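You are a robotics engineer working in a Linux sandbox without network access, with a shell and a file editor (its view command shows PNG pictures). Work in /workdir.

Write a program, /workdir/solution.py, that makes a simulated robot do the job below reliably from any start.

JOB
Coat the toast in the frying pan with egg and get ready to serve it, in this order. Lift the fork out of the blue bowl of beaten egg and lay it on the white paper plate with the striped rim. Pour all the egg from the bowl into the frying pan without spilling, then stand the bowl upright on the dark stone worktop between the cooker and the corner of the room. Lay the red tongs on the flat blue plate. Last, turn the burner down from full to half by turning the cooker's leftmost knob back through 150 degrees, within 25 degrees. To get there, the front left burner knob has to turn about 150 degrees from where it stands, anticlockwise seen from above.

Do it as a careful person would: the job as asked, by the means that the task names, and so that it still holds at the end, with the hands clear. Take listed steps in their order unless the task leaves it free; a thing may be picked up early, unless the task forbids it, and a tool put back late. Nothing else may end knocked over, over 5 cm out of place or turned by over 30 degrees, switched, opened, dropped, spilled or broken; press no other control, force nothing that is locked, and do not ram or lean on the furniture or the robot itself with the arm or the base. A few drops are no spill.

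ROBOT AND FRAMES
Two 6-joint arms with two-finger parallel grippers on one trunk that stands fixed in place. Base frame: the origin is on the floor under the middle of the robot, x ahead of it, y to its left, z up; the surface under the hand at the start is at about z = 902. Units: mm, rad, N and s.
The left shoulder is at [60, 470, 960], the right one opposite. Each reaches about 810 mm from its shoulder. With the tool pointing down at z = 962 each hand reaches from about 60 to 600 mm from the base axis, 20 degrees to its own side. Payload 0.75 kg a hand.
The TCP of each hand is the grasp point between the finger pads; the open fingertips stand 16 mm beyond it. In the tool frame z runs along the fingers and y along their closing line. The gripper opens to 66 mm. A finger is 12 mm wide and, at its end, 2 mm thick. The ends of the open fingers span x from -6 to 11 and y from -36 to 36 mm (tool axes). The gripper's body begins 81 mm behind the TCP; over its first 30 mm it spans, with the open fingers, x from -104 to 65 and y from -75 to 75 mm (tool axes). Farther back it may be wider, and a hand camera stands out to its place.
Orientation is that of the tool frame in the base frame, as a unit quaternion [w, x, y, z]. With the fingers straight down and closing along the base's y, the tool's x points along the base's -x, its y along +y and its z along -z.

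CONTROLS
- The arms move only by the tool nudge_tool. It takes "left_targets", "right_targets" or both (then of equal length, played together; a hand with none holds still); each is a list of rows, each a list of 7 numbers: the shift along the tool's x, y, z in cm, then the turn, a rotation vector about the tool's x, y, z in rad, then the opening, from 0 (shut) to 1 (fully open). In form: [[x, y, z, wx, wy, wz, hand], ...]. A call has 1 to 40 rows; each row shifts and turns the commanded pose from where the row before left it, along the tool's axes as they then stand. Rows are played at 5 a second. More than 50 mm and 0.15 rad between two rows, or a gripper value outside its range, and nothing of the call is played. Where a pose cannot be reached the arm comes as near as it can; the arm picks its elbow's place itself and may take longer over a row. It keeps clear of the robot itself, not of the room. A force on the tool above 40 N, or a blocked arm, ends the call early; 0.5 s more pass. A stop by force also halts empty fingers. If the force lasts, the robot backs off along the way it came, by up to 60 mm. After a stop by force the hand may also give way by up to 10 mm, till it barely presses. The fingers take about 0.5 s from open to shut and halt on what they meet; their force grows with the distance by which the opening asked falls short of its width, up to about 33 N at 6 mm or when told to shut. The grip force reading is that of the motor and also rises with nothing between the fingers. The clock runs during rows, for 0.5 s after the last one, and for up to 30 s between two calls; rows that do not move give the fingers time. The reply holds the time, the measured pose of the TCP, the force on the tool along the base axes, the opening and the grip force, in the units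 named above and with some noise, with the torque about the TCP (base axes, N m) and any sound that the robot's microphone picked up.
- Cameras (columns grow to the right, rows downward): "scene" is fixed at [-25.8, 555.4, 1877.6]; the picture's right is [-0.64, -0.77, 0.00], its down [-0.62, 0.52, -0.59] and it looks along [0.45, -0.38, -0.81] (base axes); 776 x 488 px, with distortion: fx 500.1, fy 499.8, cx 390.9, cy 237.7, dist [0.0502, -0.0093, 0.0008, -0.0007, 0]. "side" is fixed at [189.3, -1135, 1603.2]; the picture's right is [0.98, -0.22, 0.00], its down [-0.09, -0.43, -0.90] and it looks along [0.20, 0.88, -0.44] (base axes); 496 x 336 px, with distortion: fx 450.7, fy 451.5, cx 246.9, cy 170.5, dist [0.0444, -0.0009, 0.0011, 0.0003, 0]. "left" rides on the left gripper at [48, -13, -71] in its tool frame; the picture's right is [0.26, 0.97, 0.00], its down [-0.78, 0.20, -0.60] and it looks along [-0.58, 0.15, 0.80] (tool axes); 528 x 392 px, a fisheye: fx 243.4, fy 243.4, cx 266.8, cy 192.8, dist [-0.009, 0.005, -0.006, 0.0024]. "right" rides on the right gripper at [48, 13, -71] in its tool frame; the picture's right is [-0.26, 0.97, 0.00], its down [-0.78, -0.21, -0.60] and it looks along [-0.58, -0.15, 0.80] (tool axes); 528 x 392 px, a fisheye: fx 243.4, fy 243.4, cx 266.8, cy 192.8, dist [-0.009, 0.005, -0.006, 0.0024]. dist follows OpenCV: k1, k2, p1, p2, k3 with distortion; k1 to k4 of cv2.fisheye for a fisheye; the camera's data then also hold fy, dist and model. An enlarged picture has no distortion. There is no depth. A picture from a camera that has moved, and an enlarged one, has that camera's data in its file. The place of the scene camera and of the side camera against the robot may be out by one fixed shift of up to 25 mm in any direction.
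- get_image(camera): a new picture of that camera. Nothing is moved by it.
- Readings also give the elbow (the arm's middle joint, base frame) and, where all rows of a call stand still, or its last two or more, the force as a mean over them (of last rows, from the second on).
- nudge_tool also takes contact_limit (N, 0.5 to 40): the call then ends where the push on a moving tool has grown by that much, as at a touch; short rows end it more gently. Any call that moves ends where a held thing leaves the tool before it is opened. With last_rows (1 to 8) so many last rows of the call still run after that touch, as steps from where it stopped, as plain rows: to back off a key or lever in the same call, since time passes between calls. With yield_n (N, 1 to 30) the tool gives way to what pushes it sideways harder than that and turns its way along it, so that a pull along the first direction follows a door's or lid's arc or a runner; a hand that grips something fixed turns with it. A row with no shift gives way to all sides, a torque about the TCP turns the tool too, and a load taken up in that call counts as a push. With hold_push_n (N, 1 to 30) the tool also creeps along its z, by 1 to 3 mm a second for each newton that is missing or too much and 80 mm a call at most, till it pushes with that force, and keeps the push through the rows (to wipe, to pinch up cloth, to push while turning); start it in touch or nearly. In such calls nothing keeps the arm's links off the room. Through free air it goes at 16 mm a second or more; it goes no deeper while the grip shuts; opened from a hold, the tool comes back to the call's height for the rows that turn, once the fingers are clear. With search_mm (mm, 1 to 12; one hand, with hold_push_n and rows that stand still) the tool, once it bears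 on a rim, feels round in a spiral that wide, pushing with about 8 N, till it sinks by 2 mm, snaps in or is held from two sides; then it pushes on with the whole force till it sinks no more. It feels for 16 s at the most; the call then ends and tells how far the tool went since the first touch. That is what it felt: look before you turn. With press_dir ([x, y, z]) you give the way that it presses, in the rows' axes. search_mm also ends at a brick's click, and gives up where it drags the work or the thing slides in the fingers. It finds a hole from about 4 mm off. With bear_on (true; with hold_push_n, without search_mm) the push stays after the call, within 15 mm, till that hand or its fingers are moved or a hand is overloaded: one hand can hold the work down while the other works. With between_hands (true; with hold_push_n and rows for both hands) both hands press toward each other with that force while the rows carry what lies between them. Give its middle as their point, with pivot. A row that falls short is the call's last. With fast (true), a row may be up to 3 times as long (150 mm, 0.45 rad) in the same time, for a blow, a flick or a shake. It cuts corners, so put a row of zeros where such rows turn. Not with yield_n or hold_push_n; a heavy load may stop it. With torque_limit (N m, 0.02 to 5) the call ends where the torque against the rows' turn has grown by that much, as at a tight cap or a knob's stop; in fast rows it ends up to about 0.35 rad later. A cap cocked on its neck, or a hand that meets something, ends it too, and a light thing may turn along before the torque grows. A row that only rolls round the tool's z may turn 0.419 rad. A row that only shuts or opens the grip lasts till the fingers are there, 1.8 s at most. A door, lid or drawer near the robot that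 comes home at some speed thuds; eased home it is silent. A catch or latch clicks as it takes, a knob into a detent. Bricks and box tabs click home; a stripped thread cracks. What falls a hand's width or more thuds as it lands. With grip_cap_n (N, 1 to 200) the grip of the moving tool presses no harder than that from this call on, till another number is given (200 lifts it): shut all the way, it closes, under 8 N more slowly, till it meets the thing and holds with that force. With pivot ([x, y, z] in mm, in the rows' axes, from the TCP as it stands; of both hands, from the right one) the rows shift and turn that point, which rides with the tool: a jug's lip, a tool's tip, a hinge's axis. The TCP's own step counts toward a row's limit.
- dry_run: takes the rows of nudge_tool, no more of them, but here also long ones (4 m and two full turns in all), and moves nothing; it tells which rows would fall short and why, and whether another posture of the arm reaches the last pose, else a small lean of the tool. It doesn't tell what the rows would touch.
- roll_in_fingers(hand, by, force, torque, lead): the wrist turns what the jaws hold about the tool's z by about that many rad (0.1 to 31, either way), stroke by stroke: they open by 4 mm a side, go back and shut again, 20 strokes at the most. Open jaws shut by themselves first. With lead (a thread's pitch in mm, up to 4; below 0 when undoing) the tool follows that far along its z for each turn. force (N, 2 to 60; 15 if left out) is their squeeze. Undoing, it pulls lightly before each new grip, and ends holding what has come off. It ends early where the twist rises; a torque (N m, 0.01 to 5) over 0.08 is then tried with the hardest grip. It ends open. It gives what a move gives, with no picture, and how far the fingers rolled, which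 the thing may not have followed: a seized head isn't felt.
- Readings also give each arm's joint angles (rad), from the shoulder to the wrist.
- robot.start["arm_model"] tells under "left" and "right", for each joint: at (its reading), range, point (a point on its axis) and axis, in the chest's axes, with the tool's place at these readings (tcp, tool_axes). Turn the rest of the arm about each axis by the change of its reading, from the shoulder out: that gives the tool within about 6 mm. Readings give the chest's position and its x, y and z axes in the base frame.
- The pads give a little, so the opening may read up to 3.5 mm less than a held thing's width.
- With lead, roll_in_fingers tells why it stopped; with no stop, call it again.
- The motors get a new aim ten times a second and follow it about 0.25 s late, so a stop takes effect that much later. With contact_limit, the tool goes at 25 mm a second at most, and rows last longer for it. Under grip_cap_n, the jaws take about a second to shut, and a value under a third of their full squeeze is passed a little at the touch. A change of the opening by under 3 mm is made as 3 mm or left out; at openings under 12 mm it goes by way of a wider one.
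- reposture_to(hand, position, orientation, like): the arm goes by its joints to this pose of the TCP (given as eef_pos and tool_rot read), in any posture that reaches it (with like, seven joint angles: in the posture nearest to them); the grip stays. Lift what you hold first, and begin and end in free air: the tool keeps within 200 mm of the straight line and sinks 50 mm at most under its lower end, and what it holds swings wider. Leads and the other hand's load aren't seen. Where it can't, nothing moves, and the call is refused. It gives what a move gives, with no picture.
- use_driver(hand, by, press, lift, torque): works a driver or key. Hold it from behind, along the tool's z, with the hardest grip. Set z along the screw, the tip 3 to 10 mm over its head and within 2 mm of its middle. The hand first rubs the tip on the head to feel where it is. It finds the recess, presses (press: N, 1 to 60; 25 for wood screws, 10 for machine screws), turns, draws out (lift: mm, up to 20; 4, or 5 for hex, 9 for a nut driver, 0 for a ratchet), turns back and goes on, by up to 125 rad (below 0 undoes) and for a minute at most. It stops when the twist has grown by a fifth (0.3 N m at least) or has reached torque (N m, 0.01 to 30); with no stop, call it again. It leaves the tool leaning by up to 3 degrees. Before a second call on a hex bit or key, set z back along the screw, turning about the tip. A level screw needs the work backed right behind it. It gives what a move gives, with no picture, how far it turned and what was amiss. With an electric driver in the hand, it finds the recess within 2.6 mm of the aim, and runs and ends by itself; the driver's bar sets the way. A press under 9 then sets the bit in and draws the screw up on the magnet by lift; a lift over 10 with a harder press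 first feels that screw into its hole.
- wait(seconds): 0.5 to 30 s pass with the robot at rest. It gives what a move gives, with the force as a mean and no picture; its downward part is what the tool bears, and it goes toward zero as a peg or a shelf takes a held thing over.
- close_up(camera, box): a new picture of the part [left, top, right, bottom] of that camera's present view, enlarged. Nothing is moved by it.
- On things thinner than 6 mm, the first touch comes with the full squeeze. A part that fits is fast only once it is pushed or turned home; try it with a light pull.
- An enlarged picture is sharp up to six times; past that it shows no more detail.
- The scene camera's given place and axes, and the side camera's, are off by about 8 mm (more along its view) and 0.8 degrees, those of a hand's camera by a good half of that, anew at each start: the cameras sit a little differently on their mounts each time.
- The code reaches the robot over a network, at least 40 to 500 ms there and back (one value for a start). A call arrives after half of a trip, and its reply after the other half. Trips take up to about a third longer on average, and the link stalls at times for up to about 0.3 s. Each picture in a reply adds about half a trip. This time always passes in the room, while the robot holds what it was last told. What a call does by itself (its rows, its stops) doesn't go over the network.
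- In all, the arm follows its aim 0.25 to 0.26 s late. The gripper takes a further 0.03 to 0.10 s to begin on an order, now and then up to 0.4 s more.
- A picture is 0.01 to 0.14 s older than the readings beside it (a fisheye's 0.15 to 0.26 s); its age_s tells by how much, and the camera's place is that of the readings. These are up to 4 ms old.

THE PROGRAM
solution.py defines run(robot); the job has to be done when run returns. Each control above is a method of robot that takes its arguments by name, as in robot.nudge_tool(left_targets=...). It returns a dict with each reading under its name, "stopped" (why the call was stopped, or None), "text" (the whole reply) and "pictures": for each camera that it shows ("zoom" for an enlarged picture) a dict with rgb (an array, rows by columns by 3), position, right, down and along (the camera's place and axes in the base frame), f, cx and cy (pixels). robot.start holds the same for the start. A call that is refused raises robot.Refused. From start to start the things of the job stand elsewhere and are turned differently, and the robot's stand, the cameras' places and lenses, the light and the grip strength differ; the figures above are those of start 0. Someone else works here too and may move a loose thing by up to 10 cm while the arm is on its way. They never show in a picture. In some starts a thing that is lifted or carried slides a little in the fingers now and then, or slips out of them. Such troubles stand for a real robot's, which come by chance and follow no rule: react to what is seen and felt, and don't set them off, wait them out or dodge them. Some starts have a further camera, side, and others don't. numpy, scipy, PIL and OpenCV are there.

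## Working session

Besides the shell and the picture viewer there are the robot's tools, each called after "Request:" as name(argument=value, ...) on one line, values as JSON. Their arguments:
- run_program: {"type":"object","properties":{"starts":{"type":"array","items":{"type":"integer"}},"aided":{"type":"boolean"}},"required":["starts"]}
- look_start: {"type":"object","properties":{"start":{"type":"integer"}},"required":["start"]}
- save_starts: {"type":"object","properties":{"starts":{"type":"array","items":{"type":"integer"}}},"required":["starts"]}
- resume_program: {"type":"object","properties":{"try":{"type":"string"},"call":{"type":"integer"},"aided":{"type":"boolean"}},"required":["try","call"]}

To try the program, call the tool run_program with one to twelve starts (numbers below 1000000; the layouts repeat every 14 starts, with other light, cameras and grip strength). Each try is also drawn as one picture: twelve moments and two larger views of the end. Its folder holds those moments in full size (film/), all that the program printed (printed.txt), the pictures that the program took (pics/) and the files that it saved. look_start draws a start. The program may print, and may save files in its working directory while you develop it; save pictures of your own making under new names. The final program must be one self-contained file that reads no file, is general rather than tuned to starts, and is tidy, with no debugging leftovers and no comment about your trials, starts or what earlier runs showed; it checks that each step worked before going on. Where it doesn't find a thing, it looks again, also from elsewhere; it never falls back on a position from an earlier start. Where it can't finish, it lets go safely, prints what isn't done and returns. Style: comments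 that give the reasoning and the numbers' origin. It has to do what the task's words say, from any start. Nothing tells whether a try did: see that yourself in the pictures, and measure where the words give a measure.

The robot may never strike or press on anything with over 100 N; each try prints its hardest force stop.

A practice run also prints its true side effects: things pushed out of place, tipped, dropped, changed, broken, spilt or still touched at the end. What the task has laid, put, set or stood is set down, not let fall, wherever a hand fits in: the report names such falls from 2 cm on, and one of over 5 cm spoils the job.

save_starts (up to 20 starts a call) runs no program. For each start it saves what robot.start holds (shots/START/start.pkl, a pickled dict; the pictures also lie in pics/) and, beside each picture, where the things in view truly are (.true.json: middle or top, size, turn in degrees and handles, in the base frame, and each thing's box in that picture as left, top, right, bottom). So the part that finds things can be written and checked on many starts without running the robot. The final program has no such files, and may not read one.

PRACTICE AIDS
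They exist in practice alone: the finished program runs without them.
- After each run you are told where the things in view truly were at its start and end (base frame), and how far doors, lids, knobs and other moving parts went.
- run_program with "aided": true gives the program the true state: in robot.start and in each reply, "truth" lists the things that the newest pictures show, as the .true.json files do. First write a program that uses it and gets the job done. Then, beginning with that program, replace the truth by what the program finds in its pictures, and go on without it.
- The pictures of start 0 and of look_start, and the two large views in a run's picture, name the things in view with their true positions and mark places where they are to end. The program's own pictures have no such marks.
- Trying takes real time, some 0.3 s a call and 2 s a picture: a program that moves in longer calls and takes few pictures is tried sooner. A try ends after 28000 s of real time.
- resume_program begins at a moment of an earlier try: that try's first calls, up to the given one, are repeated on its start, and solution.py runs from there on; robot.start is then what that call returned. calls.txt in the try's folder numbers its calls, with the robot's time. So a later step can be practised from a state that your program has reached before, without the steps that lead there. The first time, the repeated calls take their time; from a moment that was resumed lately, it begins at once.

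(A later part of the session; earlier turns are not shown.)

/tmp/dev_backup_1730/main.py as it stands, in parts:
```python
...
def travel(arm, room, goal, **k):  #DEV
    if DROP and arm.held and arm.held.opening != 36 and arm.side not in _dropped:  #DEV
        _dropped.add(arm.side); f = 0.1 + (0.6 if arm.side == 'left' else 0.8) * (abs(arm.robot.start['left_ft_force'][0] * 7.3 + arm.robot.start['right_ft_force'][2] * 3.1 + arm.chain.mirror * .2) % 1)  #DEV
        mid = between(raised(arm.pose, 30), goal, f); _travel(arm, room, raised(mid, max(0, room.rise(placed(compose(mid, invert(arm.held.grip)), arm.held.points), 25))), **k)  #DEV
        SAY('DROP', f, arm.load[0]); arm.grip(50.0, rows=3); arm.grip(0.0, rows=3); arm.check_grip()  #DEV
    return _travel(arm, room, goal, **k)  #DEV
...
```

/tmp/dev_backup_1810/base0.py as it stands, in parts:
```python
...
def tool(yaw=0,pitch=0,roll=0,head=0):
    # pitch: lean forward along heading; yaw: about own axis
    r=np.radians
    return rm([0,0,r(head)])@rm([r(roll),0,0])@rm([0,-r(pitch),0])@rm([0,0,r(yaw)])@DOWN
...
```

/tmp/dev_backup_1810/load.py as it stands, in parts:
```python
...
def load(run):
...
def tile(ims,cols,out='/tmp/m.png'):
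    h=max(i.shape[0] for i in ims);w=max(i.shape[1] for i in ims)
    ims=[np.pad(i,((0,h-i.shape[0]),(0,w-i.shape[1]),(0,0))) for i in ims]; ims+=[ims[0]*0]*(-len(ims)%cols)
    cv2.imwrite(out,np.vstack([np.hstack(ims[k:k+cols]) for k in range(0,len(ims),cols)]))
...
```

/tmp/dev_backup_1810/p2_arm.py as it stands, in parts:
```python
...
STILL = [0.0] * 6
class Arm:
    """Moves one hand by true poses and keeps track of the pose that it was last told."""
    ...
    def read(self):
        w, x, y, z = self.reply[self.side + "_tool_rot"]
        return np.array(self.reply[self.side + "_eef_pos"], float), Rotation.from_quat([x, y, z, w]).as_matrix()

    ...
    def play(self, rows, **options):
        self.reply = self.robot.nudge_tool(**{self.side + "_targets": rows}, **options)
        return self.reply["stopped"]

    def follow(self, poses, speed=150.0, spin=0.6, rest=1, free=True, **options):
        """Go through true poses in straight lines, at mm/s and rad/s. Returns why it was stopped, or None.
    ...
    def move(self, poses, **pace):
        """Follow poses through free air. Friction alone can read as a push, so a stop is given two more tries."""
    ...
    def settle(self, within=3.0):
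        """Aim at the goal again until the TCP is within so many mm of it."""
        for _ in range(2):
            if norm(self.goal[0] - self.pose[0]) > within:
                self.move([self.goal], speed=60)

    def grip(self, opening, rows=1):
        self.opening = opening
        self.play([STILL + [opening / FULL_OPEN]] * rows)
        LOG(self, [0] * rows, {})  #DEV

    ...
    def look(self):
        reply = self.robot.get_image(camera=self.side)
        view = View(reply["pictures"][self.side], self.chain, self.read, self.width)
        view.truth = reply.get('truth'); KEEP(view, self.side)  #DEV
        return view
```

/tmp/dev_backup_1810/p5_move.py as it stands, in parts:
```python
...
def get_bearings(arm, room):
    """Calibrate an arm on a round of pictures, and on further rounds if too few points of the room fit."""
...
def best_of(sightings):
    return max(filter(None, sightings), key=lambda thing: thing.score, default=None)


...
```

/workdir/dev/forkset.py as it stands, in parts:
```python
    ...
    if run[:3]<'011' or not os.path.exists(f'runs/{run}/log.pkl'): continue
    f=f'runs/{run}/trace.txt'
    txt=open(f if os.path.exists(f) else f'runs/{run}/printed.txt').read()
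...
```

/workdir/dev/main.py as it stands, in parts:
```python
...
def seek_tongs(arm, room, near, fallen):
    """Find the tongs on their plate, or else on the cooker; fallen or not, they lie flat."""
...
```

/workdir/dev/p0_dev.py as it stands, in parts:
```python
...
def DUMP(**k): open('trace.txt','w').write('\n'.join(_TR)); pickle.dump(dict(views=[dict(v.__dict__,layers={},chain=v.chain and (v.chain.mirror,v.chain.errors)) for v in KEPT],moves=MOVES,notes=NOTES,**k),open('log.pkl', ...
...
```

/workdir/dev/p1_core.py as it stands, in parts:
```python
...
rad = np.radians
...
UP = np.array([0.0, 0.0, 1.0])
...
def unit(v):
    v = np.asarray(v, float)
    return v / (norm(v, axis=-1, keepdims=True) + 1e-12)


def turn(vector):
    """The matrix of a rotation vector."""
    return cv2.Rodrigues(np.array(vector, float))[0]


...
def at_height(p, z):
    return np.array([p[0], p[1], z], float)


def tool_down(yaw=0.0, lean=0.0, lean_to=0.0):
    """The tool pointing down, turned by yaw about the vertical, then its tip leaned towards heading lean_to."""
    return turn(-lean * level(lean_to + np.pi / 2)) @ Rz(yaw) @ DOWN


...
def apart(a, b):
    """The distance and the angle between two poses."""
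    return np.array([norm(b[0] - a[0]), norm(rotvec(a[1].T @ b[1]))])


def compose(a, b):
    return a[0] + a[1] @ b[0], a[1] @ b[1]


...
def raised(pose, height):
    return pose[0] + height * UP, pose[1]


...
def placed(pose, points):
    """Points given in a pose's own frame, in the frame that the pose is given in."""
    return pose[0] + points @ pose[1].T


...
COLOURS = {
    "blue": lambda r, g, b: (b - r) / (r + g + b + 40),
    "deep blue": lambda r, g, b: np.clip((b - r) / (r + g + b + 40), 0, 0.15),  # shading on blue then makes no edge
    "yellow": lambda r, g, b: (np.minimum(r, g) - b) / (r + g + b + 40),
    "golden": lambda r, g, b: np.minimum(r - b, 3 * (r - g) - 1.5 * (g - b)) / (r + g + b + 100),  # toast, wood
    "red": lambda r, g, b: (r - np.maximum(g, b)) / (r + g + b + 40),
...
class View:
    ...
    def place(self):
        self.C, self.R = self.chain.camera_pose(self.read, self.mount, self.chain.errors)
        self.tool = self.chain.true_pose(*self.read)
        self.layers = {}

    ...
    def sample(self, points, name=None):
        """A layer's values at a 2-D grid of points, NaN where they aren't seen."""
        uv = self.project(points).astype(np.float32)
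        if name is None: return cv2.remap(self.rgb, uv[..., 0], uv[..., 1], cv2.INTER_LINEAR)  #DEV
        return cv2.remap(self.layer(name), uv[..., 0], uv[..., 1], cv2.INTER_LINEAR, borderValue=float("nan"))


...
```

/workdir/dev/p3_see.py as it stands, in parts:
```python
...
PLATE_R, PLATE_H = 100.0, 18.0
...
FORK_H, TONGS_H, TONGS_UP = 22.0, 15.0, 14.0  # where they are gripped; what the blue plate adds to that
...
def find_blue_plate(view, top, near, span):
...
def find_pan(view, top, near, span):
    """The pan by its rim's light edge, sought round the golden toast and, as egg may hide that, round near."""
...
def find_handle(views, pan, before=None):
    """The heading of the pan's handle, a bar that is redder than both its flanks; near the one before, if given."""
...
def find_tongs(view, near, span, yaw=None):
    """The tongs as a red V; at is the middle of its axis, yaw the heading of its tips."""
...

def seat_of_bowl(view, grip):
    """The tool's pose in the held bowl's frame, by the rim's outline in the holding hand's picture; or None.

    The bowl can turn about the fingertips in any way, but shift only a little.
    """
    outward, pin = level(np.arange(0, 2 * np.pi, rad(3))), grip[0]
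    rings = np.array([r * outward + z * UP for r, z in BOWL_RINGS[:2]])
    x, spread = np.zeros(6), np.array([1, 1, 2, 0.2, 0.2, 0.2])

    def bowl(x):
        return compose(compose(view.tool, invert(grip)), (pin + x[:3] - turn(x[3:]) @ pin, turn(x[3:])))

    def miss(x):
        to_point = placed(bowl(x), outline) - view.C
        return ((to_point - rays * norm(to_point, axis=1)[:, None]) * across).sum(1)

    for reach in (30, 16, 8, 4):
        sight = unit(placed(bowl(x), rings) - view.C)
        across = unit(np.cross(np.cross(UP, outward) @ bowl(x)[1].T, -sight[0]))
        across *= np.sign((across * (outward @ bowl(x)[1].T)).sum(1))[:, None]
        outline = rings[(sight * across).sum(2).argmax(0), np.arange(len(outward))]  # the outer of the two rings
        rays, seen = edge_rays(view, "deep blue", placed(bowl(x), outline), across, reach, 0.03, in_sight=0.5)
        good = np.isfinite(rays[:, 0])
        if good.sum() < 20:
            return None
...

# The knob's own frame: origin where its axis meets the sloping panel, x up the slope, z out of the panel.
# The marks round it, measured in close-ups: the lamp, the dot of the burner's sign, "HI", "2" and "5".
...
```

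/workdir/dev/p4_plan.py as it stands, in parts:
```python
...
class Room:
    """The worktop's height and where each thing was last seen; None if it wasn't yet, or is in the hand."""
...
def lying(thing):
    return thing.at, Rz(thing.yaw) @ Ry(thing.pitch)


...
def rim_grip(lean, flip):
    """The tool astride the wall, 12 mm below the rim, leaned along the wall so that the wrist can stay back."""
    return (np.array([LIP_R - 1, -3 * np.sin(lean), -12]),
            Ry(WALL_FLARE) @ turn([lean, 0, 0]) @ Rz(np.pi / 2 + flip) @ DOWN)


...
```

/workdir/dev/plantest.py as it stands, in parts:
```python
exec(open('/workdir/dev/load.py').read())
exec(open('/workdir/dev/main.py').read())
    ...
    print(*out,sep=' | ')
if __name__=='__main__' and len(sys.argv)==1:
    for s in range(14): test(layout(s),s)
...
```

View /tmp/m.png

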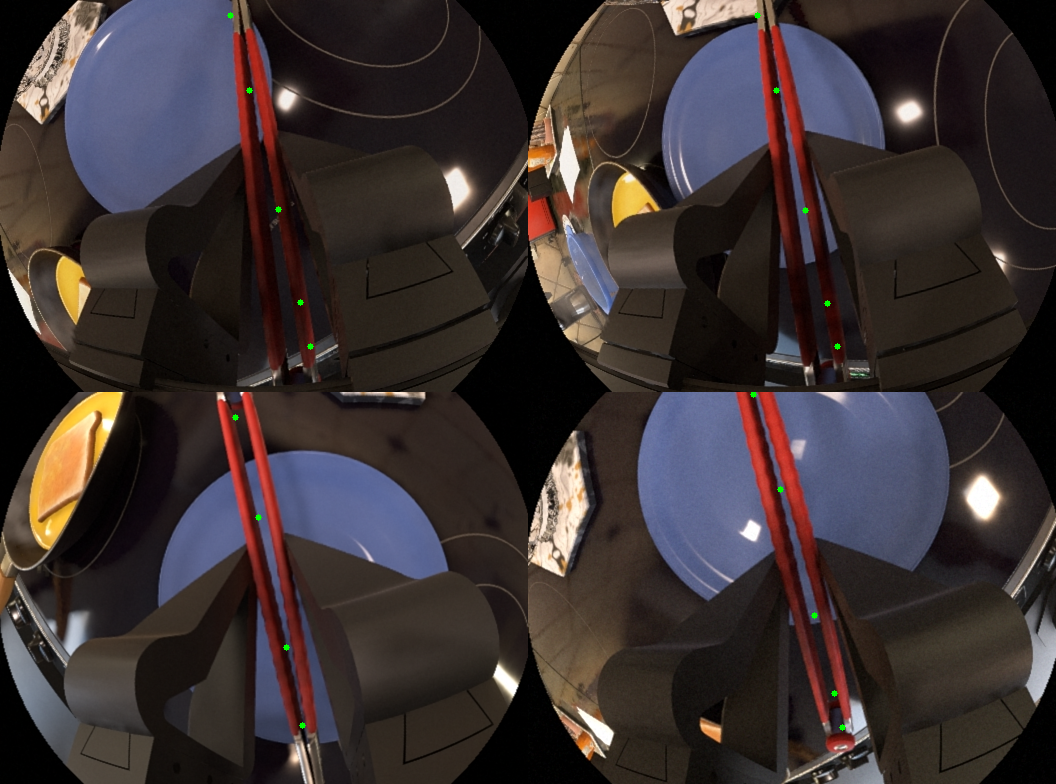

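```bash
cd /workdir; cat > /tmp/k5.py <<'E'
exec(open('/workdir/dev/load.py').read())
def held_views(run):
    txt=open(f'runs/{run}/trace.txt').read(); t=txt[txt.index('STEP laying the tongs'):]
    g=np.array(re.search(r'> grip \[(.*?)\]',t).group(1).split(),float)
    m=re.search(r'view (\d+) right[^\n]*\n  > in place[^\n]*\n(?:   t=[^\n]*\n)+  > lay[^\n]*\n(?:   t=[^\n]*\n)+   view (\d+)',t)
    return g,int(m.group(1)),int(m.group(2))
rows=[]
for f in sorted(glob.glob('runs/02[2567]*/trace.txt')+glob.glob('runs/017*/trace.txt')):
    run=f.split('/')[1]
    try: g,i0,i1=held_views(run)
    except Exception: continue
    V,d=load(run); v0=V[i0]; R=v0.tool[1]; ax=unit(at_height(R[:,0],0)); ax=ax*np.sign(ax@[0,-1,0]); lean=R.T@ax; dn=R.T@-UP
    for v in [V[i1]]+([V[52],V[53]] if run=='027_start51' else []):
        u=np.arange(-170,110,.5)[None,:,None]; y=np.arange(-12,12.1,.5)[:,None,None]
        P=placed(v.tool,(u-g[0])*lean+g[2]*dn+y*np.array([0,1,0])); im=v.sample(P)[...,::-1].copy()
        im=np.hstack([np.zeros((49,130,3),np.uint8),im]); cv2.putText(im,f'{run[1:3]}_{run[9:]} {np.degrees(np.arctan2(lean[2],lean[0])):.0f}',(2,30),0,.5,(255,255,255),1)
        for uu in (-136,-100,0,36,81): im[:5,130+2*(uu+170)]=(0,255,0)
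        rows.append(im)
n=(len(rows)+1)//2; rows+=[rows[0]*0]*(2*n-len(rows))
cv2.imwrite('/tmp/m.png',np.hstack([np.vstack(rows[:n]),np.vstack(rows[n:])]))
E
python3 /tmp/k5.py
```

```text
(no output)
```

View /tmp/m.png

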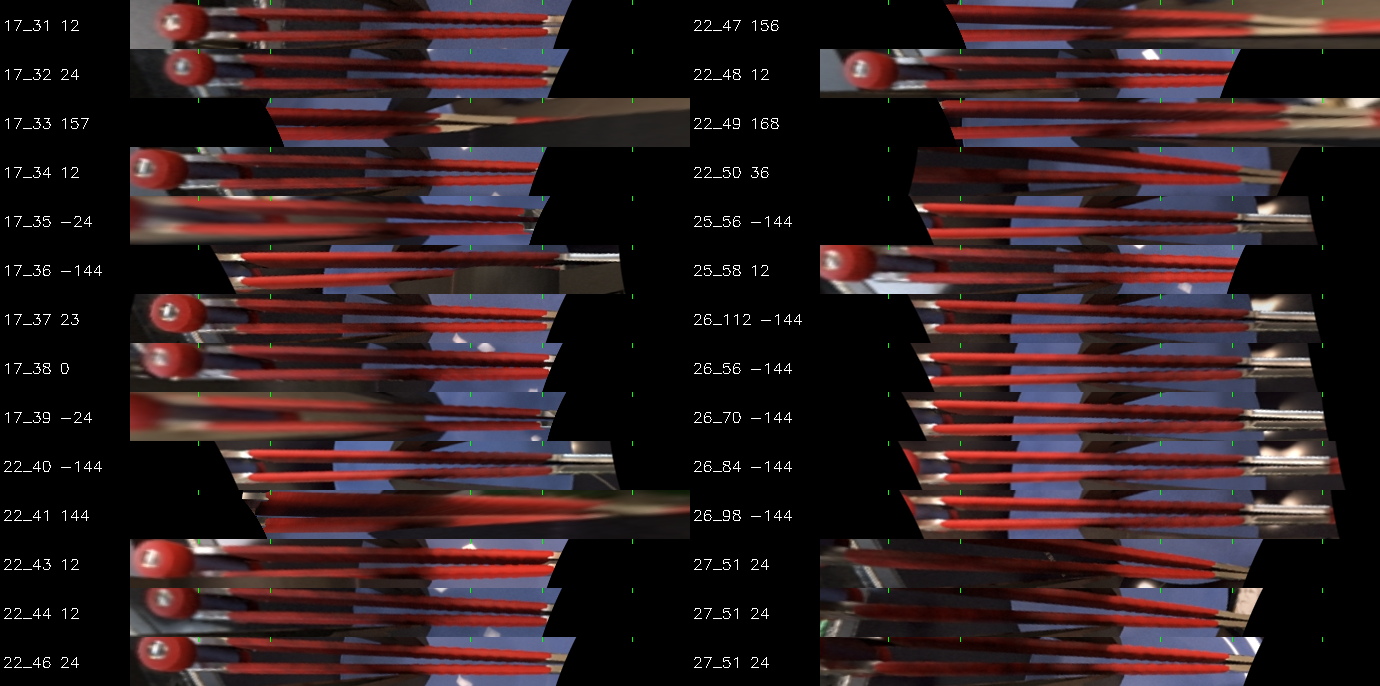

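```bash
cd /workdir; cat > /tmp/k6.py <<'E'
exec(open('/tmp/k5.py').read().split('rows=[]')[0])
u=np.arange(-150,140,1.)[None,:,None]; y=np.arange(-12,12.1,.5)[:,None,None]
def red_of(v):
    v.layers['r']=(COLOURS['red'](*v.rgb.astype(np.float32).transpose(2,0,1))/0.25).clip(0,1); 
def strip(v,g,lean,dn,pitch=0,du=0,dz=0):
    a=lean*np.cos(pitch)+dn*np.sin(pitch)
    return v.sample(placed(v.tool,(u-g[0]+du)*a+(g[2]+dz)*dn+y*np.array([0,1,0])*np.sign(np.cross(dn,lean)[1])),'r')
C=[]
for f in sorted(glob.glob('runs/02[2567]*/trace.txt')+glob.glob('runs/017*/trace.txt')):
    run=f.split('/')[1]
    try: g,i0,i1=held_views(run)
    except Exception: continue
    V,d=load(run); v0=V[i0]; R=v0.tool[1]; ax=unit(at_height(R[:,0],0)); ax=ax*np.sign(ax@[0,-1,0]); lean=R.T@ax; dn=R.T@-UP
    for v in [V[i1]]+([V[52],V[53]] if run=='027_start51' else []): red_of(v); C.append((run,v,g,lean,dn))
pickle.dump([(r,dict(v.__dict__,chain=None,layers={}),g,l,d) for r,v,g,l,d in C],open('/tmp/held_tongs.pkl','wb'))
good=[c for c in C if c[0][1:3]+c[0][9:] in '1731 1732 1737 2244 2246 2240 2556 2656 2670 2684 2698 2247'.split()]
T=np.nanmean([strip(*c[1:]) for c in good],0); T=(T+T[::-1])/2; T[:,230:]=np.nan
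out=[np.nan_to_num(T)]
for c in C:
    best=[]
    for p in rad(np.arange(-40,71,3.)):
        for du in range(-12,13,3):
            for dz in (-6,-3,0,3,6):
                s=strip(*c[1:],p,du,dz); m=np.isfinite(s+T)
                if m.sum()>3000: best.append((np.corrcoef(s[m],T[m])[0,1],np.degrees(p),du,dz))
    b=max(best); print(c[0],np.round(b,2).tolist(),end='; ')
E
python3 /tmp/k6.py 2>/dev/null
```

```text
017_start31 [0.89, -1.0, -3.0, 3.0]; 017_start32 [0.87, 2.0, 3.0, 3.0]; 017_start33 [0.59, -4.0, -12.0, 3.0]; 017_start34 [0.88, 2.0, -6.0, 3.0]; 017_start35 [0.82, 2.0, -9.0, -3.0]; 017_start36 [0.77, -4.0, -3.0, -3.0]; 017_start37 [0.87, 2.0, 0.0, 3.0]; 017_start38 [0.85, 2.0, 12.0, -6.0]; 017_start39 [0.86, 5.0, -9.0, 6.0]; 022_start40 [0.92, -1.0, 0.0, 0.0]; 022_start41 [0.83, -1.0, 3.0, -3.0]; 022_start43 [0.82, 2.0, 0.0, 0.0]; 022_start44 [0.76, 5.0, 12.0, -6.0]; 022_start46 [0.78, 8.0, 9.0, -3.0]; 022_start47 [0.83, -1.0, 0.0, 0.0]; 022_start48 [0.9, -1.0, -3.0, 0.0]; 022_start49 [0.84, -4.0, -6.0, -6.0]; 022_start50 [0.76, 17.0, 12.0, -6.0]; 025_start56 [0.88, 5.0, 3.0, 6.0]; 025_start58 [0.84, 2.0, 6.0, -6.0]; 026_start112 [0.89, 5.0, 6.0, 3.0]; 026_start56 [0.89, -1.0, -3.0, 3.0]; 026_start70 [0.88, 2.0, 3.0, 6.0]; 026_start84 [0.9, -1.0, 3.0, 6.0]; 026_start98 [0.9, 2.0, 3.0, 0.0]; 027_start51 [0.7, 29.0, 12.0, -6.0]; 027_start51 [0.8, 26.0, 12.0, -6.0]; 027_start51 [0.83, 14.0, 3.0, -6.0]; 
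```

```bash
cd /workdir; cat dev/build.py; for r in 017_start33 022_start50; do awk '/STEP laying the tongs/{f=1} f' runs/$r/trace.txt | grep -m1 "> grip"; done; grep -h -A40 "STEP laying the tongs" runs/0{17,22,25,26}*/trace.txt | grep "> grip" | awk '{printf "%s ",$3}'; python3 - <<'E'
s=open('/workdir/dev/main.py').read().split('_play = Arm.play')[0]
s+='''
def run(robot):
    arm, room = Arm(robot, "right"), Room()
    try:
        views = get_bearings(arm, room)
        ahead = np.array([520, -200, 0])
        room.plate = best_of(find_blue_plate(v, room.top, ahead, 480) for v in views)
        room.top = room.plate.at[2] - PLATE_H
        room.pan = best_of(find_pan(v, room.top, ahead, 480) for v in views); room.handle = find_handle(views, room.pan)
        t = best_of(find_tongs(v, at_height(room.plate.at, room.top + TONGS_H), 280) for v in views)
        for u, force in (-30, 200), (-30, 4), (-15, 4), (0, 4), (15, 4):
            t = seek_tongs(arm, room, t.at, False)
            R = tool_down(0.0, rad(0)); grip = np.array([u, 0, 0]) - 8 * R[:, 2], R
            pose = compose(lying(t), grip)
            travel(arm, room, raised(pose, 60), gap=25); arm.opening = 66
            arm.move([raised(pose, 25)], speed=80); arm.settle(); arm.follow([pose], speed=50, free=False)
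            arm.opening = 0; arm.play([STILL + [0.0]] * 12, grip_cap_n=force)
            arm.follow([raised(pose, 40)], speed=40, rest=8)
            v = arm.look(); tr = [x for x in v.truth if 'tongs' in x['name']]
            print(u, force, arm.width, arm.reply['right_gripper_force'], arm.pose[0].round(), [(x['centre'], x['yaw'], x.get('tilt'), x.get('size')) for x in tr])
            arm.follow([raised(pose, -1)], speed=30, free=False); arm.grip(66, rows=3); arm.move([raised(pose, 60)])
    except Exception: traceback.print_exc()
    finally: DUMP()
'''
open('/workdir/dev/x4.py','w').write(s)
E
python3 dev/build.py dev/x4.py
```

```text
import sys,glob,re
# build.py main.py [final]
parts=['dev/p1_core.py','dev/p0_dev.py']+sorted(glob.glob('dev/p[2-8]*.py'))+[sys.argv[1]]
s=''.join(open(p).read() for p in parts)
if 'final' in sys.argv: s=''.join(l for l in s.splitlines(True) if not l.rstrip().endswith('#DEV'))
compile(s,'solution.py','exec'); open('solution.py','w').write(s)
  > grip [-33.3   0.    7.3]
  > grip [-25.3  -0.    6.5]
[-31.7 [-33.3 [-33.3 [-81.7 [-31.7 [-33.3 [-26.7 [-25.3 [-25.3 [-33.3 [-30. [-30. [-26.7 [-25.3 [-34.7 [-31.7 [-31.7 [-33.3 [-33.3 [-31.7 [-31.7 [-25.3 [-34.7 [-25.3 [-25.3 [-31.7 [-25.3 [-25.3 [-25.3 [-25.3 [-25.3 
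```

Request:
run_program(starts=[58], aided=true)

```text
start 58: the program ran to its end; ended at 171 s after 83 calls; force stops 0; side effects: none; picture: runs/028_start58/film.png
truly, at the start (base frame, mm): salad fork middle [514.0, 267.0, 930.0], turned -6.0 degrees; paper plate middle [459.0, 484.0, 923.0], turned -175.0 degrees; plastic bowl middle [515.0, 266.0, 943.0], turned -16.0 degrees; frying pan middle [466.0, 25.0, 955.0], turned 155.0 degrees; corner worktop top [650.0, 410.0, 914.0], turned -90.0 degrees; tongs middle [415.0, -285.0, 929.0], turned -90.0 degrees; side plate middle [581.0, -330.0, 924.0], turned -9.0 degrees; front left burner knob middle [300.0, 52.0, 901.0], turned to 300.0 degrees (shut 0.0, open 300.0); rear right burner knob middle [300.0, -443.0, 901.0], turned to 0.0 degrees (shut 0.0, open 300.0); front right burner knob middle [300.0, -532.0, 901.0], turned to 0.0 degrees (shut 0.0, open 300.0); oven dial middle [289.0, -335.0, 899.0], turned to 0.0 degrees (shut 0.0, open 280.0); rear left burner knob middle [300.0, -37.0, 901.0], turned to 0.0 degrees (shut 0.0, open 300.0); buttered toast middle [539.0, -8.0, 926.0]
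truly, at the end (base frame, mm): salad fork middle [514.0, 267.0, 930.0], turned -6.0 degrees; paper plate middle [459.0, 484.0, 923.0], turned -175.0 degrees; plastic bowl middle [515.0, 266.0, 943.0], turned -16.0 degrees; frying pan middle [466.0, 25.0, 955.0], turned 155.0 degrees; corner worktop top [650.0, 410.0, 914.0], turned -90.0 degrees; tongs middle [386.0, -359.0, 922.0], turned -68.0 degrees; side plate middle [581.0, -330.0, 924.0], turned -9.0 degrees; front left burner knob middle [300.0, 52.0, 901.0], turned to 300.0 degrees (shut 0.0, open 300.0); rear right burner knob middle [300.0, -443.0, 901.0], turned to 0.8 degrees (shut 0.0, open 300.0); oven dial middle [289.0, -335.0, 899.0], turned to 0.0 degrees (shut 0.0, open 280.0); front right burner knob middle [300.0, -532.0, 901.0], turned to 0.0 degrees (shut 0.0, open 300.0); rear left burner knob middle [300.0, -37.0, 901.0], turned to 0.0 degrees (shut 0.0, open 300.0); buttered toast middle [539.0, -8.0, 926.0]
truly, parts that move: front left burner knob turns from 0 (shut) to 300 (open) degrees: 300 at the start, 300 to 300 on the way, 300 at the end; rear right burner knob turns from 0 (shut) to 300 (open) degrees: 0 at the start, 0 to 0.8 on the way, 0.8 at the end; front right burner knob turns from 0 (shut) to 300 (open) degrees: 0 at the start, 0 to 0 on the way, 0 at the end; oven dial turns from 0 (shut) to 280 (open) degrees: 0 at the start, 0 to 0 on the way, 0 at the end; rear left burner knob turns from 0 (shut) to 300 (open) degrees: 0 at the start, 0 to 0 on the way, 0 at the end; oven door turns from 0 (shut) to 88 (open) degrees: -0 at the start, -0 to -0 on the way, -0 at the end
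-30 200 0.0 16.2 [ 396. -254.  971.] [([395.0, -362.0, 922.0], -84.0, 90, [269.0, 45.0, 30.0])]
Traceback (most recent call last):
  File "solution.py", line 1841, in run
    t = seek_tongs(arm, room, t.at, False)
  File "solution.py", line 1489, in seek_tongs
    return look_for(arm, room, "tongs", spot, near, 270)
  File "solution.py", line 1383, in look_for
    thing = first_sight(arm, room, [], name, lambda view: find(view, near))
  File "solution.py", line 1351, in first_sight
    raise Failed(f"the {name} is not to be seen")
<run_path>.Failed: the tongs is not to be seen
```

```bash
cd /workdir; sed -n '/> right/,$p' runs/028_start58/trace.txt | sed 's/wall=[0-9]* //; s/rot=[^]]*]//; s/  */ /g' | cut -c1-190 | head -16; python3 - <<'E'
exec(open('/workdir/dev/load.py').read())
V,d=load('028_start58')
print([x for x in V[11].truth if 'tongs' in x['name']])
ims=[V[i].rgb[...,::-1].copy() for i in (11,12,13)]
ims+=[cv2.imread(f'runs/024_start58/pics/{n}_right.png') for n in (173,179,181)]
tile(ims,3)
E
```

```text
 > right [36 27 47 39 25 52 48 34 25 30 30] [-0.0, 0.8, -1.29, 3.95, 0.01, -0.08] [-0.7 -2.8 5.6]
 t=57.5 r n=8 p=[ 373. -314. 1114.] off=[1.8 0. 0. ] m=92 F=[ 1. -0. 5.] w=66.0 g=0.1 
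 view 11 right wall=171
 > tongs (([ 396.8, -283.6, 927.9]), score=0.483, yaw=4.747) 
 t=64.2 r n=21 p=[ 397. -255. 995.] off=[ 1.6 -0.9 -0.6] m=136 F=[3. 1. 6.] w=66.0 g=0.2 
 t=65.6 r n=4 p=[ 396. -254. 961.] off=[ 0.6 -0.3 -0.2] m=152 F=[2. 1. 6.] w=66.0 g=0.0 
 t=67.0 r n=4 p=[ 400. -254. 953.] off=[ 4.7 -0.6 16.9] m=159 F=[10. 3. 32.] w=66.0 g=0.2 
 t=73.6 r n=13 p=[ 396. -254. 971.] off=[ 0.3 -0.2 -4.7] m=145 F=[ 1. 0. -8.] w=0.0 g=16.2 
 view 12 right wall=208
 t=75.9 r n=8 p=[ 395. -254. 936.] off=[-0.5 -0.3 0.8] m=162 F=[2. 0. 6.] w=0.0 g=16.1 
 t=77.5 r n=3 p=[ 394. -253. 934.] off=[-1.5 0.9 -0.8] m=164 F=[2. 3. 6.] w=66.0 g=0.1 
 t=78.9 r n=4 p=[ 396. -253. 996.] off=[0.4 0.4 0.2] m=135 F=[ 0. 1. -8.] w=66.0 g=0.1 
 t=83.8 r n=21 p=[ 371. -313. 1116.] off=[-1.1 -1.1 2.1] m=91 F=[ 3. 3. -6.] w=66.0 g=0.1 
 view 13 right wall=237
 > tongs None 
 t=88.8 r n=10 p=[ 390. -335. 1163.] off=[-1. 1.6 1.6] m=54 F=[-15. -5. -14.] w=66.0 g=0.1 
[{'name': 'tongs', 'centre': [415.0, -285.0, 929.0], 'size': [269.0, 45.0, 30.0], 'yaw': -90.0, 'tilt': 0, 'foot_top_z': [914.0, 944.0], 'handles': [[400.0, -253.0, 929.0]]}]
```

View /tmp/m.png

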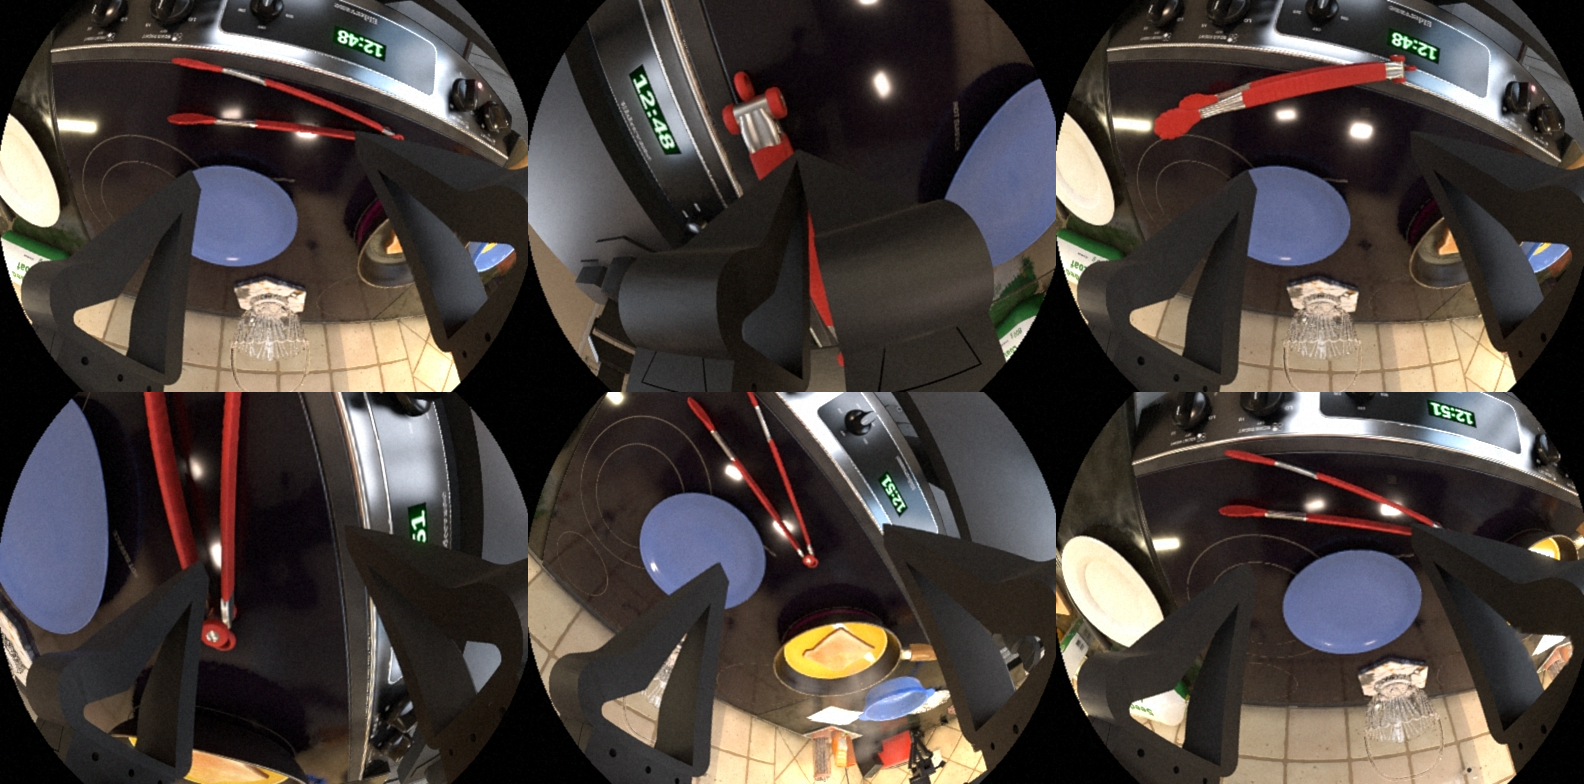

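Request:
run_program(starts=[57], aided=true)

```text
start 57: the program ran to its end; ended at 210 s after 79 calls; force stops 0; side effects: none; picture: runs/029_start57/film.png
truly, at the start (base frame, mm): salad fork middle [514.0, 267.0, 930.0], turned -6.0 degrees; paper plate middle [555.0, 573.0, 923.0], turned 144.0 degrees; plastic bowl middle [515.0, 266.0, 943.0], turned -16.0 degrees; frying pan middle [466.0, 25.0, 955.0], turned 155.0 degrees; corner worktop top [650.0, 410.0, 914.0], turned -90.0 degrees; tongs middle [415.0, -285.0, 929.0], turned -90.0 degrees; side plate middle [570.0, -270.0, 924.0], turned -90.0 degrees; front left burner knob middle [300.0, 52.0, 901.0], turned to 300.0 degrees (shut 0.0, open 300.0); rear right burner knob middle [300.0, -443.0, 901.0], turned to 0.0 degrees (shut 0.0, open 300.0); front right burner knob middle [300.0, -532.0, 901.0], turned to 0.0 degrees (shut 0.0, open 300.0); oven dial middle [289.0, -335.0, 899.0], turned to 0.0 degrees (shut 0.0, open 280.0); rear left burner knob middle [300.0, -37.0, 901.0], turned to 0.0 degrees (shut 0.0, open 300.0); buttered toast middle [539.0, -8.0, 926.0]
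truly, at the end (base frame, mm): salad fork middle [514.0, 267.0, 930.0], turned -6.0 degrees; paper plate middle [555.0, 573.0, 923.0], turned 144.0 degrees; plastic bowl middle [515.0, 266.0, 943.0], turned -16.0 degrees; frying pan middle [466.0, 25.0, 955.0], turned 155.0 degrees; corner worktop top [650.0, 410.0, 914.0], turned -90.0 degrees; tongs middle [414.0, -373.0, 929.0], turned -90.0 degrees; side plate middle [570.0, -270.0, 924.0], turned -90.0 degrees; front left burner knob middle [300.0, 52.0, 901.0], turned to 300.0 degrees (shut 0.0, open 300.0); rear right burner knob middle [300.0, -443.0, 901.0], turned to 0.0 degrees (shut 0.0, open 300.0); oven dial middle [289.0, -335.0, 899.0], turned to 0.0 degrees (shut 0.0, open 280.0); front right burner knob middle [300.0, -532.0, 901.0], turned to 0.0 degrees (shut 0.0, open 300.0); rear left burner knob middle [300.0, -37.0, 901.0], turned to 0.0 degrees (shut 0.0, open 300.0); buttered toast middle [539.0, -8.0, 926.0]; dinner plate middle [565.0, -770.0, 926.0], turned -90.0 degrees; crystal basket middle [811.0, -217.0, 1037.0], turned -71.0 degrees
truly, parts that move: front left burner knob turns from 0 (shut) to 300 (open) degrees: 300 at the start, 300 to 300 on the way, 300 at the end; rear right burner knob turns from 0 (shut) to 300 (open) degrees: 0 at the start, 0 to 0 on the way, 0 at the end; front right burner knob turns from 0 (shut) to 300 (open) degrees: 0 at the start, 0 to 0 on the way, 0 at the end; oven dial turns from 0 (shut) to 280 (open) degrees: 0 at the start, 0 to 0 on the way, 0 at the end; rear left burner knob turns from 0 (shut) to 300 (open) degrees: 0 at the start, 0 to 0 on the way, 0 at the end; oven door turns from 0 (shut) to 88 (open) degrees: -0 at the start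, -0 to -0 on the way, -0 at the end
-30 200 16.4 30.7 [ 400. -250.  973.] [([409.0, -372.0, 948.0], -92.0, 8, [269.0, 45.0, 30.0])]
-30 4 37.1 2.8 [ 401. -341.  975.] [([414.0, -375.0, 962.0], -91.0, 14, [269.0, 45.0, 30.0])]
-15 4 35.0 2.5 [ 400. -356.  976.] [([411.0, -375.0, 967.0], -92.0, 16, [269.0, 45.0, 30.0])]
0 4 33.9 2.6 [ 400. -371.  975.] [([409.0, -373.0, 969.0], -93.0, 0, [269.0, 45.0, 30.0])]
15 4 27.6 2.6 [ 400. -387.  977.] [([406.0, -373.0, 965.0], -94.0, 16, [269.0, 45.0, 30.0])]
```

```bash
cd /workdir; cat > /tmp/k7.py <<'E'
exec(open('/workdir/dev/load.py').read())
ims=[]
for f in sorted(glob.glob('runs/02[2567]*/trace.txt')+glob.glob('runs/017*/trace.txt')):
    run=f.split('/')[1]; t=open(f).read()
    m=re.search(r'> grip \[(.*?)\][^\n]*\n(?:[^\n]*\n){1,14}?  > lay[^\n]*\n(?:   t=[^\n]*\n)+   view (\d+) left',t)
    if not m: continue
    V,d=load(run); v=V[int(m.group(2))]; g=np.array(m.group(1).split(),float)
    im=v.rgb[0:230,200:370,::-1].copy(); cv2.putText(im,f'{run[1:3]}_{run[9:]} {np.degrees(np.arctan2(g[0],g[2])):.0f}',(2,222),0,.5,(0,255,0),1); ims.append((round(np.degrees(np.arctan2(g[0],g[2]))),im))
ims=[i for _,i in sorted(ims,key=lambda x:x[0])]
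ims+=[ims[0]*0]*(-len(ims)%9)
cv2.imwrite('/tmp/m.png',np.vstack([np.hstack(ims[i:i+9]) for i in range(0,len(ims),9)]))
E
python3 /tmp/k7.py
```

```text
(no output)
```

View /tmp/m.png

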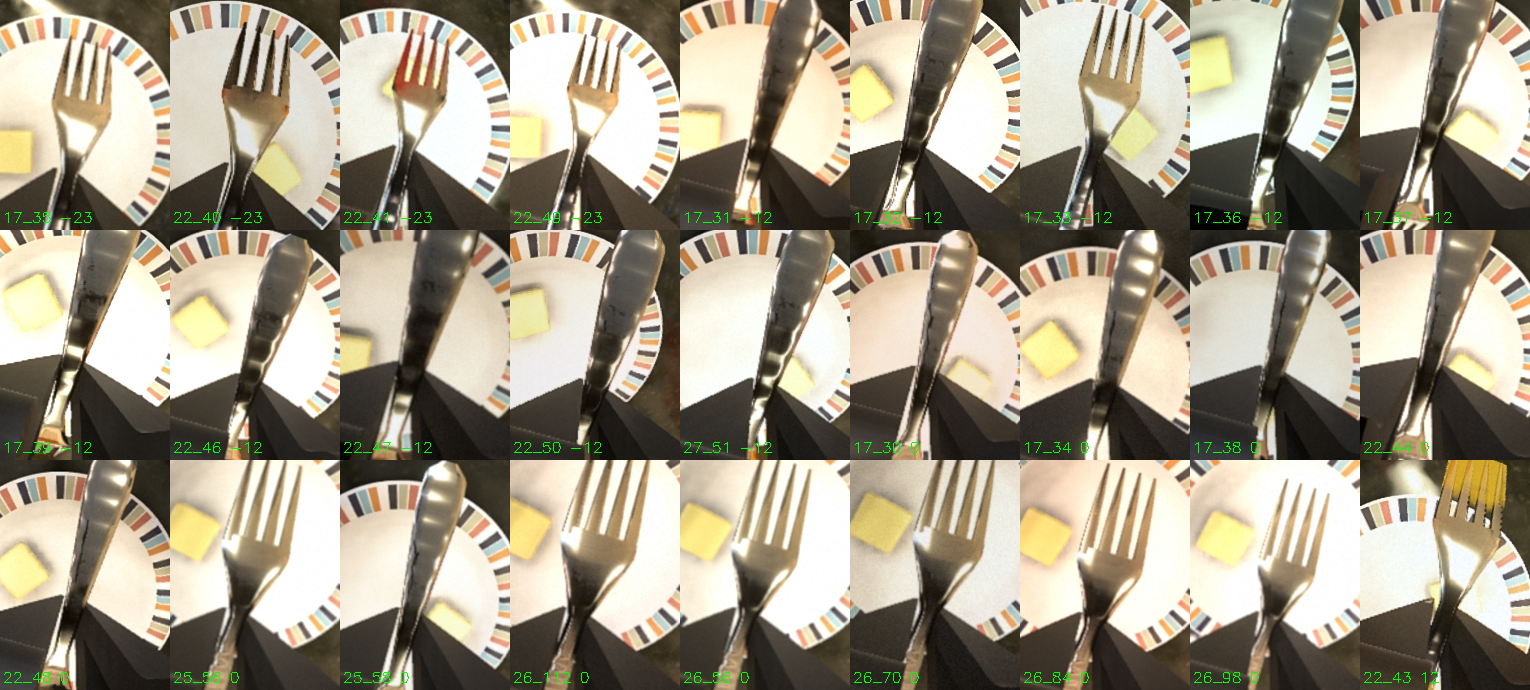

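```bash
cd /workdir; for r in 022_start40 022_start43 022_start46 022_start47 025_start56 017_start33 026_start112; do echo == $r; awk '/> rim grip/{f=1} /> egg/{f=0} f' runs/$r/trace.txt | grep -E "> (seat|pour|pan)" | sed 's/  > //; s/seat True ((\[[^,]*,[^,]*,\([^]]*\)\]), (/z\1 /; s/), score.*//; s/[()]//g; s/  */ /g; s/, /,/g' | tr '\n' '|'; echo; done
```

```text
== 022_start40
z 0.8 [-0.4,-3.3,1.2],49,60|pour 16.164 [-135.,135.],15|z 17. [ 9.5,-3.6,-0.6],35,63|pan [596.1,40.2,965.9]|pour 6.208 [-135.,135.],0|z -12. [-8.9,0.6,3.8],46,60|pan [596.1,40.1,966. ]|pour 7.135 [-135.,120.],0|z -0.3 [-1.4,-3.2,-1.3],47,58|pan [595. ,40.4,966.6]|z 0.3 [-1.9,-3.2,-0.8],48,59|z 0.3 [-1.4,-3. ,-0.4],49,59|z -0.7 [-1.3,0.8,0.9],50,61|z -1.4 [-1.1,3.4,1.8],50,61|z -2. [-0.1,0.8,0.5],51,62|z 0.3 [0.5,1.5,0.9],47,63|
== 022_start43
z 0.7 [-0.5,-0.6,0.9],41,53|pour 12.076 [-135.,135.],15|z 0.2 [-7.8,-7.7,0.3],39,52|pan [549.8,-10.8,966.5]|pour 18.186 [-135.,135.],30|z -0.7 [-5. ,-2.9,-0.3],32,51|pan [549.8,-10.7,966.5]|pour 23.676 [-150.,120.],45|z -0.3 [ 1.2,0.9,-0.2],32,51|pan [550.1,-10.5,964.9]|z 0.4 [ 1.8,1.1,-0.1],35,51|z -0.6 [-0.7,-0.1,-0.3],33,51|z 2.6 [8. ,8.7,5.2],44,56|z 0.1 [-0.1,1. ,0.7],44,57|z -0.3 [0. ,1.3,1.1],44,57|z 0.6 [-0.9,1.4,0.1],43,56|
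== 022_start46
z 0.9 [0.5,0.8,2.2],49,62|pour 24.120 [-135.,135.],45|z 1. [3.6,4.5,2.7],40,65|pan [590.2,-10.6,965.3]|pour 18.503 [-135.,135.],30|z 0.3 [-4.1,-4.6,-0.6],49,62|pan [590. ,-10.6,965.3]|pour 19.757 [-135.,120.],30|z 1.2 [ 1.6,-0.9,-0.2],49,61|pan [589.5,-10.5,964.3]|z 0.1 [ 0.6,-0.4,-0.5],49,61|z 0.7 [ 0.7,-1.1,-0.2],50,62|z 0.9 [ 0.2,-1. ,-0.1],46,61|z -0. [ 1.3,-0.1,0.6],50,62|z -1. [1.2,0.3,0.4],48,61|z 1. [0.5,0.7,0.8],50,63|
== 022_start47
z 0.5 [-1. ,-1.3,0.6],39,52|pour 24.121 [-135.,135.],45|z 0.3 [-4.7,-5.5,-0.8],42,51|pan [587. ,-10.5,964.3]|pour 24.169 [-135.,135.],45|z -0. [-3.1,-1.4,-0.2],36,51|pan [586.8,-10.6,964.6]|z 0.5 [ 0.7,-1.2,0.6],39,51|z -0.5 [-5.2,-2.9,-0.8],36,52|z 0.5 [-0.5,4.8,2. ],37,52|z 0.1 [0.7,0.5,0.5],34,53|z 0.6 [7.1,2.5,1.6],41,53|z 0.7 [-0.5,-0. ,1. ],38,53|
== 025_start56
z 0.9 [0.1,0.4,2.5],50,62|pour 15.668 [-135.,135.],15|z 12.2 [5.8,0.6,0.6],37,66|pan [613.7,45.3,967.3]|pour 6.172 [-135.,135.],0|z -0.8 [-5.5,-5.2,-1.1],47,60|pan [614.2,46.3,966.6]|pour 11.995 [-150.,120.],15|z -1.1 [ 0.5,0. ,-0. ],46,59|pan [612.6,45.8,968.5]|z -0.4 [-0.6,0.2,-0.5],46,60|z -1. [-0.3,-0. ,0.2],43,60|z -1.4 [-1.2,1.2,0.8],50,62|z -2.3 [-1.1,1.9,1.4],49,62|z -4. [-1.3,2.6,1.8],49,61|z -0.3 [-1.3,2.9,1.2],47,62|
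== 017_start33
z 0.4 [ 0.7,-0.9,1.6],48,59|pour 24.139 [-135.,135.],45|z 1. [5.4,3.3,2.5],38,63|pan [588.8,-11.6,962.2]|pour 18.415 [-135.,135.],30|z -0.1 [-5.2,-5.6,-0.1],46,59|pan [588.9,-11.5,962. ]|pour 18.091 [-135.,135.],30|z 2.5 [ 3.6,-0.3,0.7],46,60|pan [588.6,-11.5,961.7]|z 0.2 [ 1.1,-0.1,0.3],42,59|z 0.3 [ 0.2,-0.3,-0.3],46,59|z -0.5 [0.3,1. ,0.5],47,59|z -0.9 [0.4,1.4,0.7],48,60|z -1. [0. ,1.6,0.1],47,59|z 0.3 [0.4,1.7,1. ],41,61|
== 026_start112
z 0.3 [-0.2,0.7,2.6],47,60|pour 13.803 [-135.,135.],15|z 14.1 [ 4.9,-2.4,-0. ],45,62|pan [614.8,47.6,966.3]|pour 6.063 [-135.,135.],0|z -0.8 [-3. ,-0.8,-1.3],41,59|pan [615.3,48.8,965.3]|z -0.7 [-4. ,-1.4,-2.7],46,58|z -0.6 [-0.2,-0.3,-0.1],45,57|z -1.4 [-1.3,0.1,0. ],45,57|z -1.1 [-0.9,0.4,0.2],45,57|z -3.1 [-1.5,1.2,0.8],45,57|z 0. [-2. ,1. ,0.4],42,58|
```

```bash
cd /workdir; cat > /tmp/k8.py <<'E'
exec(open('/workdir/dev/load.py').read())
from multiprocessing import Pool
import inspect
src=open('/workdir/dev/p3_see.py').read(); src=src[src.index('def seat_of_bowl'):src.index("# The knob's own frame")]
if 'reaches' not in src:
    exec(src.replace('def seat_of_bowl(view, grip)','def seat_of_bowl(view, grip, reaches)').replace('in (30, 16, 8, 4)','in reaches'))
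def seat_views(run):
    t=open(f'runs/{run}/trace.txt').read(); m=re.search(r'> rim grip \S+ \S+ \[(.*?)\]',t)
    if not m or t.count('> rim grip')>1: return None
    V,d=load(run); ids=[int(x) for x in re.findall(r'view (\d+) left[^\n]*\n  > seat',t)]
    y=float(m.group(1).split()[1]); lean=min(rad([-40,-30,30,40]),key=lambda l:abs(-3*np.sin(l)-y))
    g=[rim_grip(lean,f) for f in (0,np.pi) if seat_of_bowl(V[ids[0]],rim_grip(lean,f),(30,16,8,4)) is not None]
    return [V[i] for i in ids],g[0]
def ang(a,b): return -1 if a is None else np.degrees(apart(a,b)[1])
def scheme(v,g,S):
    for r in S:
        x=seat_of_bowl(v,g,r)
        if x is not None: return x
SS={'old':[(30,16,8,4)],'8,4':[(8,4),(30,16,8,4)],'4,4':[(4,4),(30,16,8,4)],'5,3':[(5,3),(30,16,8,4)]}
def one(run):
    s=seat_views(run)
    if not s: return None
    V,g=s; g1=seat_of_bowl(V[0],g,(30,16,8,4)); rng=np.random.default_rng(1); out={}
    for k,S in SS.items():
        out[k]=[ang(scheme(v,g,S),g) for v in V]; out[k+' adopt']=[ang(scheme(v,g1,S),g1) for v in V[1:]]
        rng=np.random.default_rng(1); out[k+' turned']=[]
        for v in V[1:]:
            w=unit(rng.normal(size=3))*rad(rng.uniform(6,15)); out[k+' turned'].append(ang(scheme(v,(g1[0],turn(w)@g1[1]),S),g1))
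    return out
if __name__=='__main__':
    runs=[f.split('/')[1] for f in sorted(glob.glob('runs/02[2567]*/trace.txt')+glob.glob('runs/017*/trace.txt'))]
    with Pool(2) as p: R=[r for r in p.map(one,runs) if r]
    for k in R[0]:
        a=np.concatenate([r[k] for r in R]); print(k,len(a),'none',(a<0).sum(),'>4:',(a>4).sum(),'>6:',(a>6).sum(),'max',a.max().round(1),'median',np.median(a).round(1))
E
time python3 /tmp/k8.py
```

```text
old 243 none 0 >4: 115 >6: 76 max 18.8 median 3.8
old adopt 218 none 0 >4: 84 >6: 51 max 15.7 median 2.6
old turned 218 none 0 >4: 79 >6: 50 max 17.5 median 2.4
8,4 243 none 0 >4: 109 >6: 71 max 20.6 median 3.7
8,4 adopt 218 none 0 >4: 79 >6: 47 max 15.7 median 2.4
8,4 turned 218 none 0 >4: 98 >6: 68 max 19.5 median 3.0
4,4 243 none 0 >4: 110 >6: 73 max 23.0 median 3.7
4,4 adopt 218 none 0 >4: 77 >6: 48 max 22.3 median 2.4
4,4 turned 218 none 0 >4: 105 >6: 80 max 18.5 median 3.6
5,3 243 none 0 >4: 108 >6: 75 max 18.4 median 3.7
5,3 adopt 218 none 0 >4: 76 >6: 46 max 23.4 median 2.4
5,3 turned 218 none 0 >4: 116 >6: 86 max 19.8 median 4.4
real	0m38.567s
user	1m7.654s
sys	0m0.799s
```

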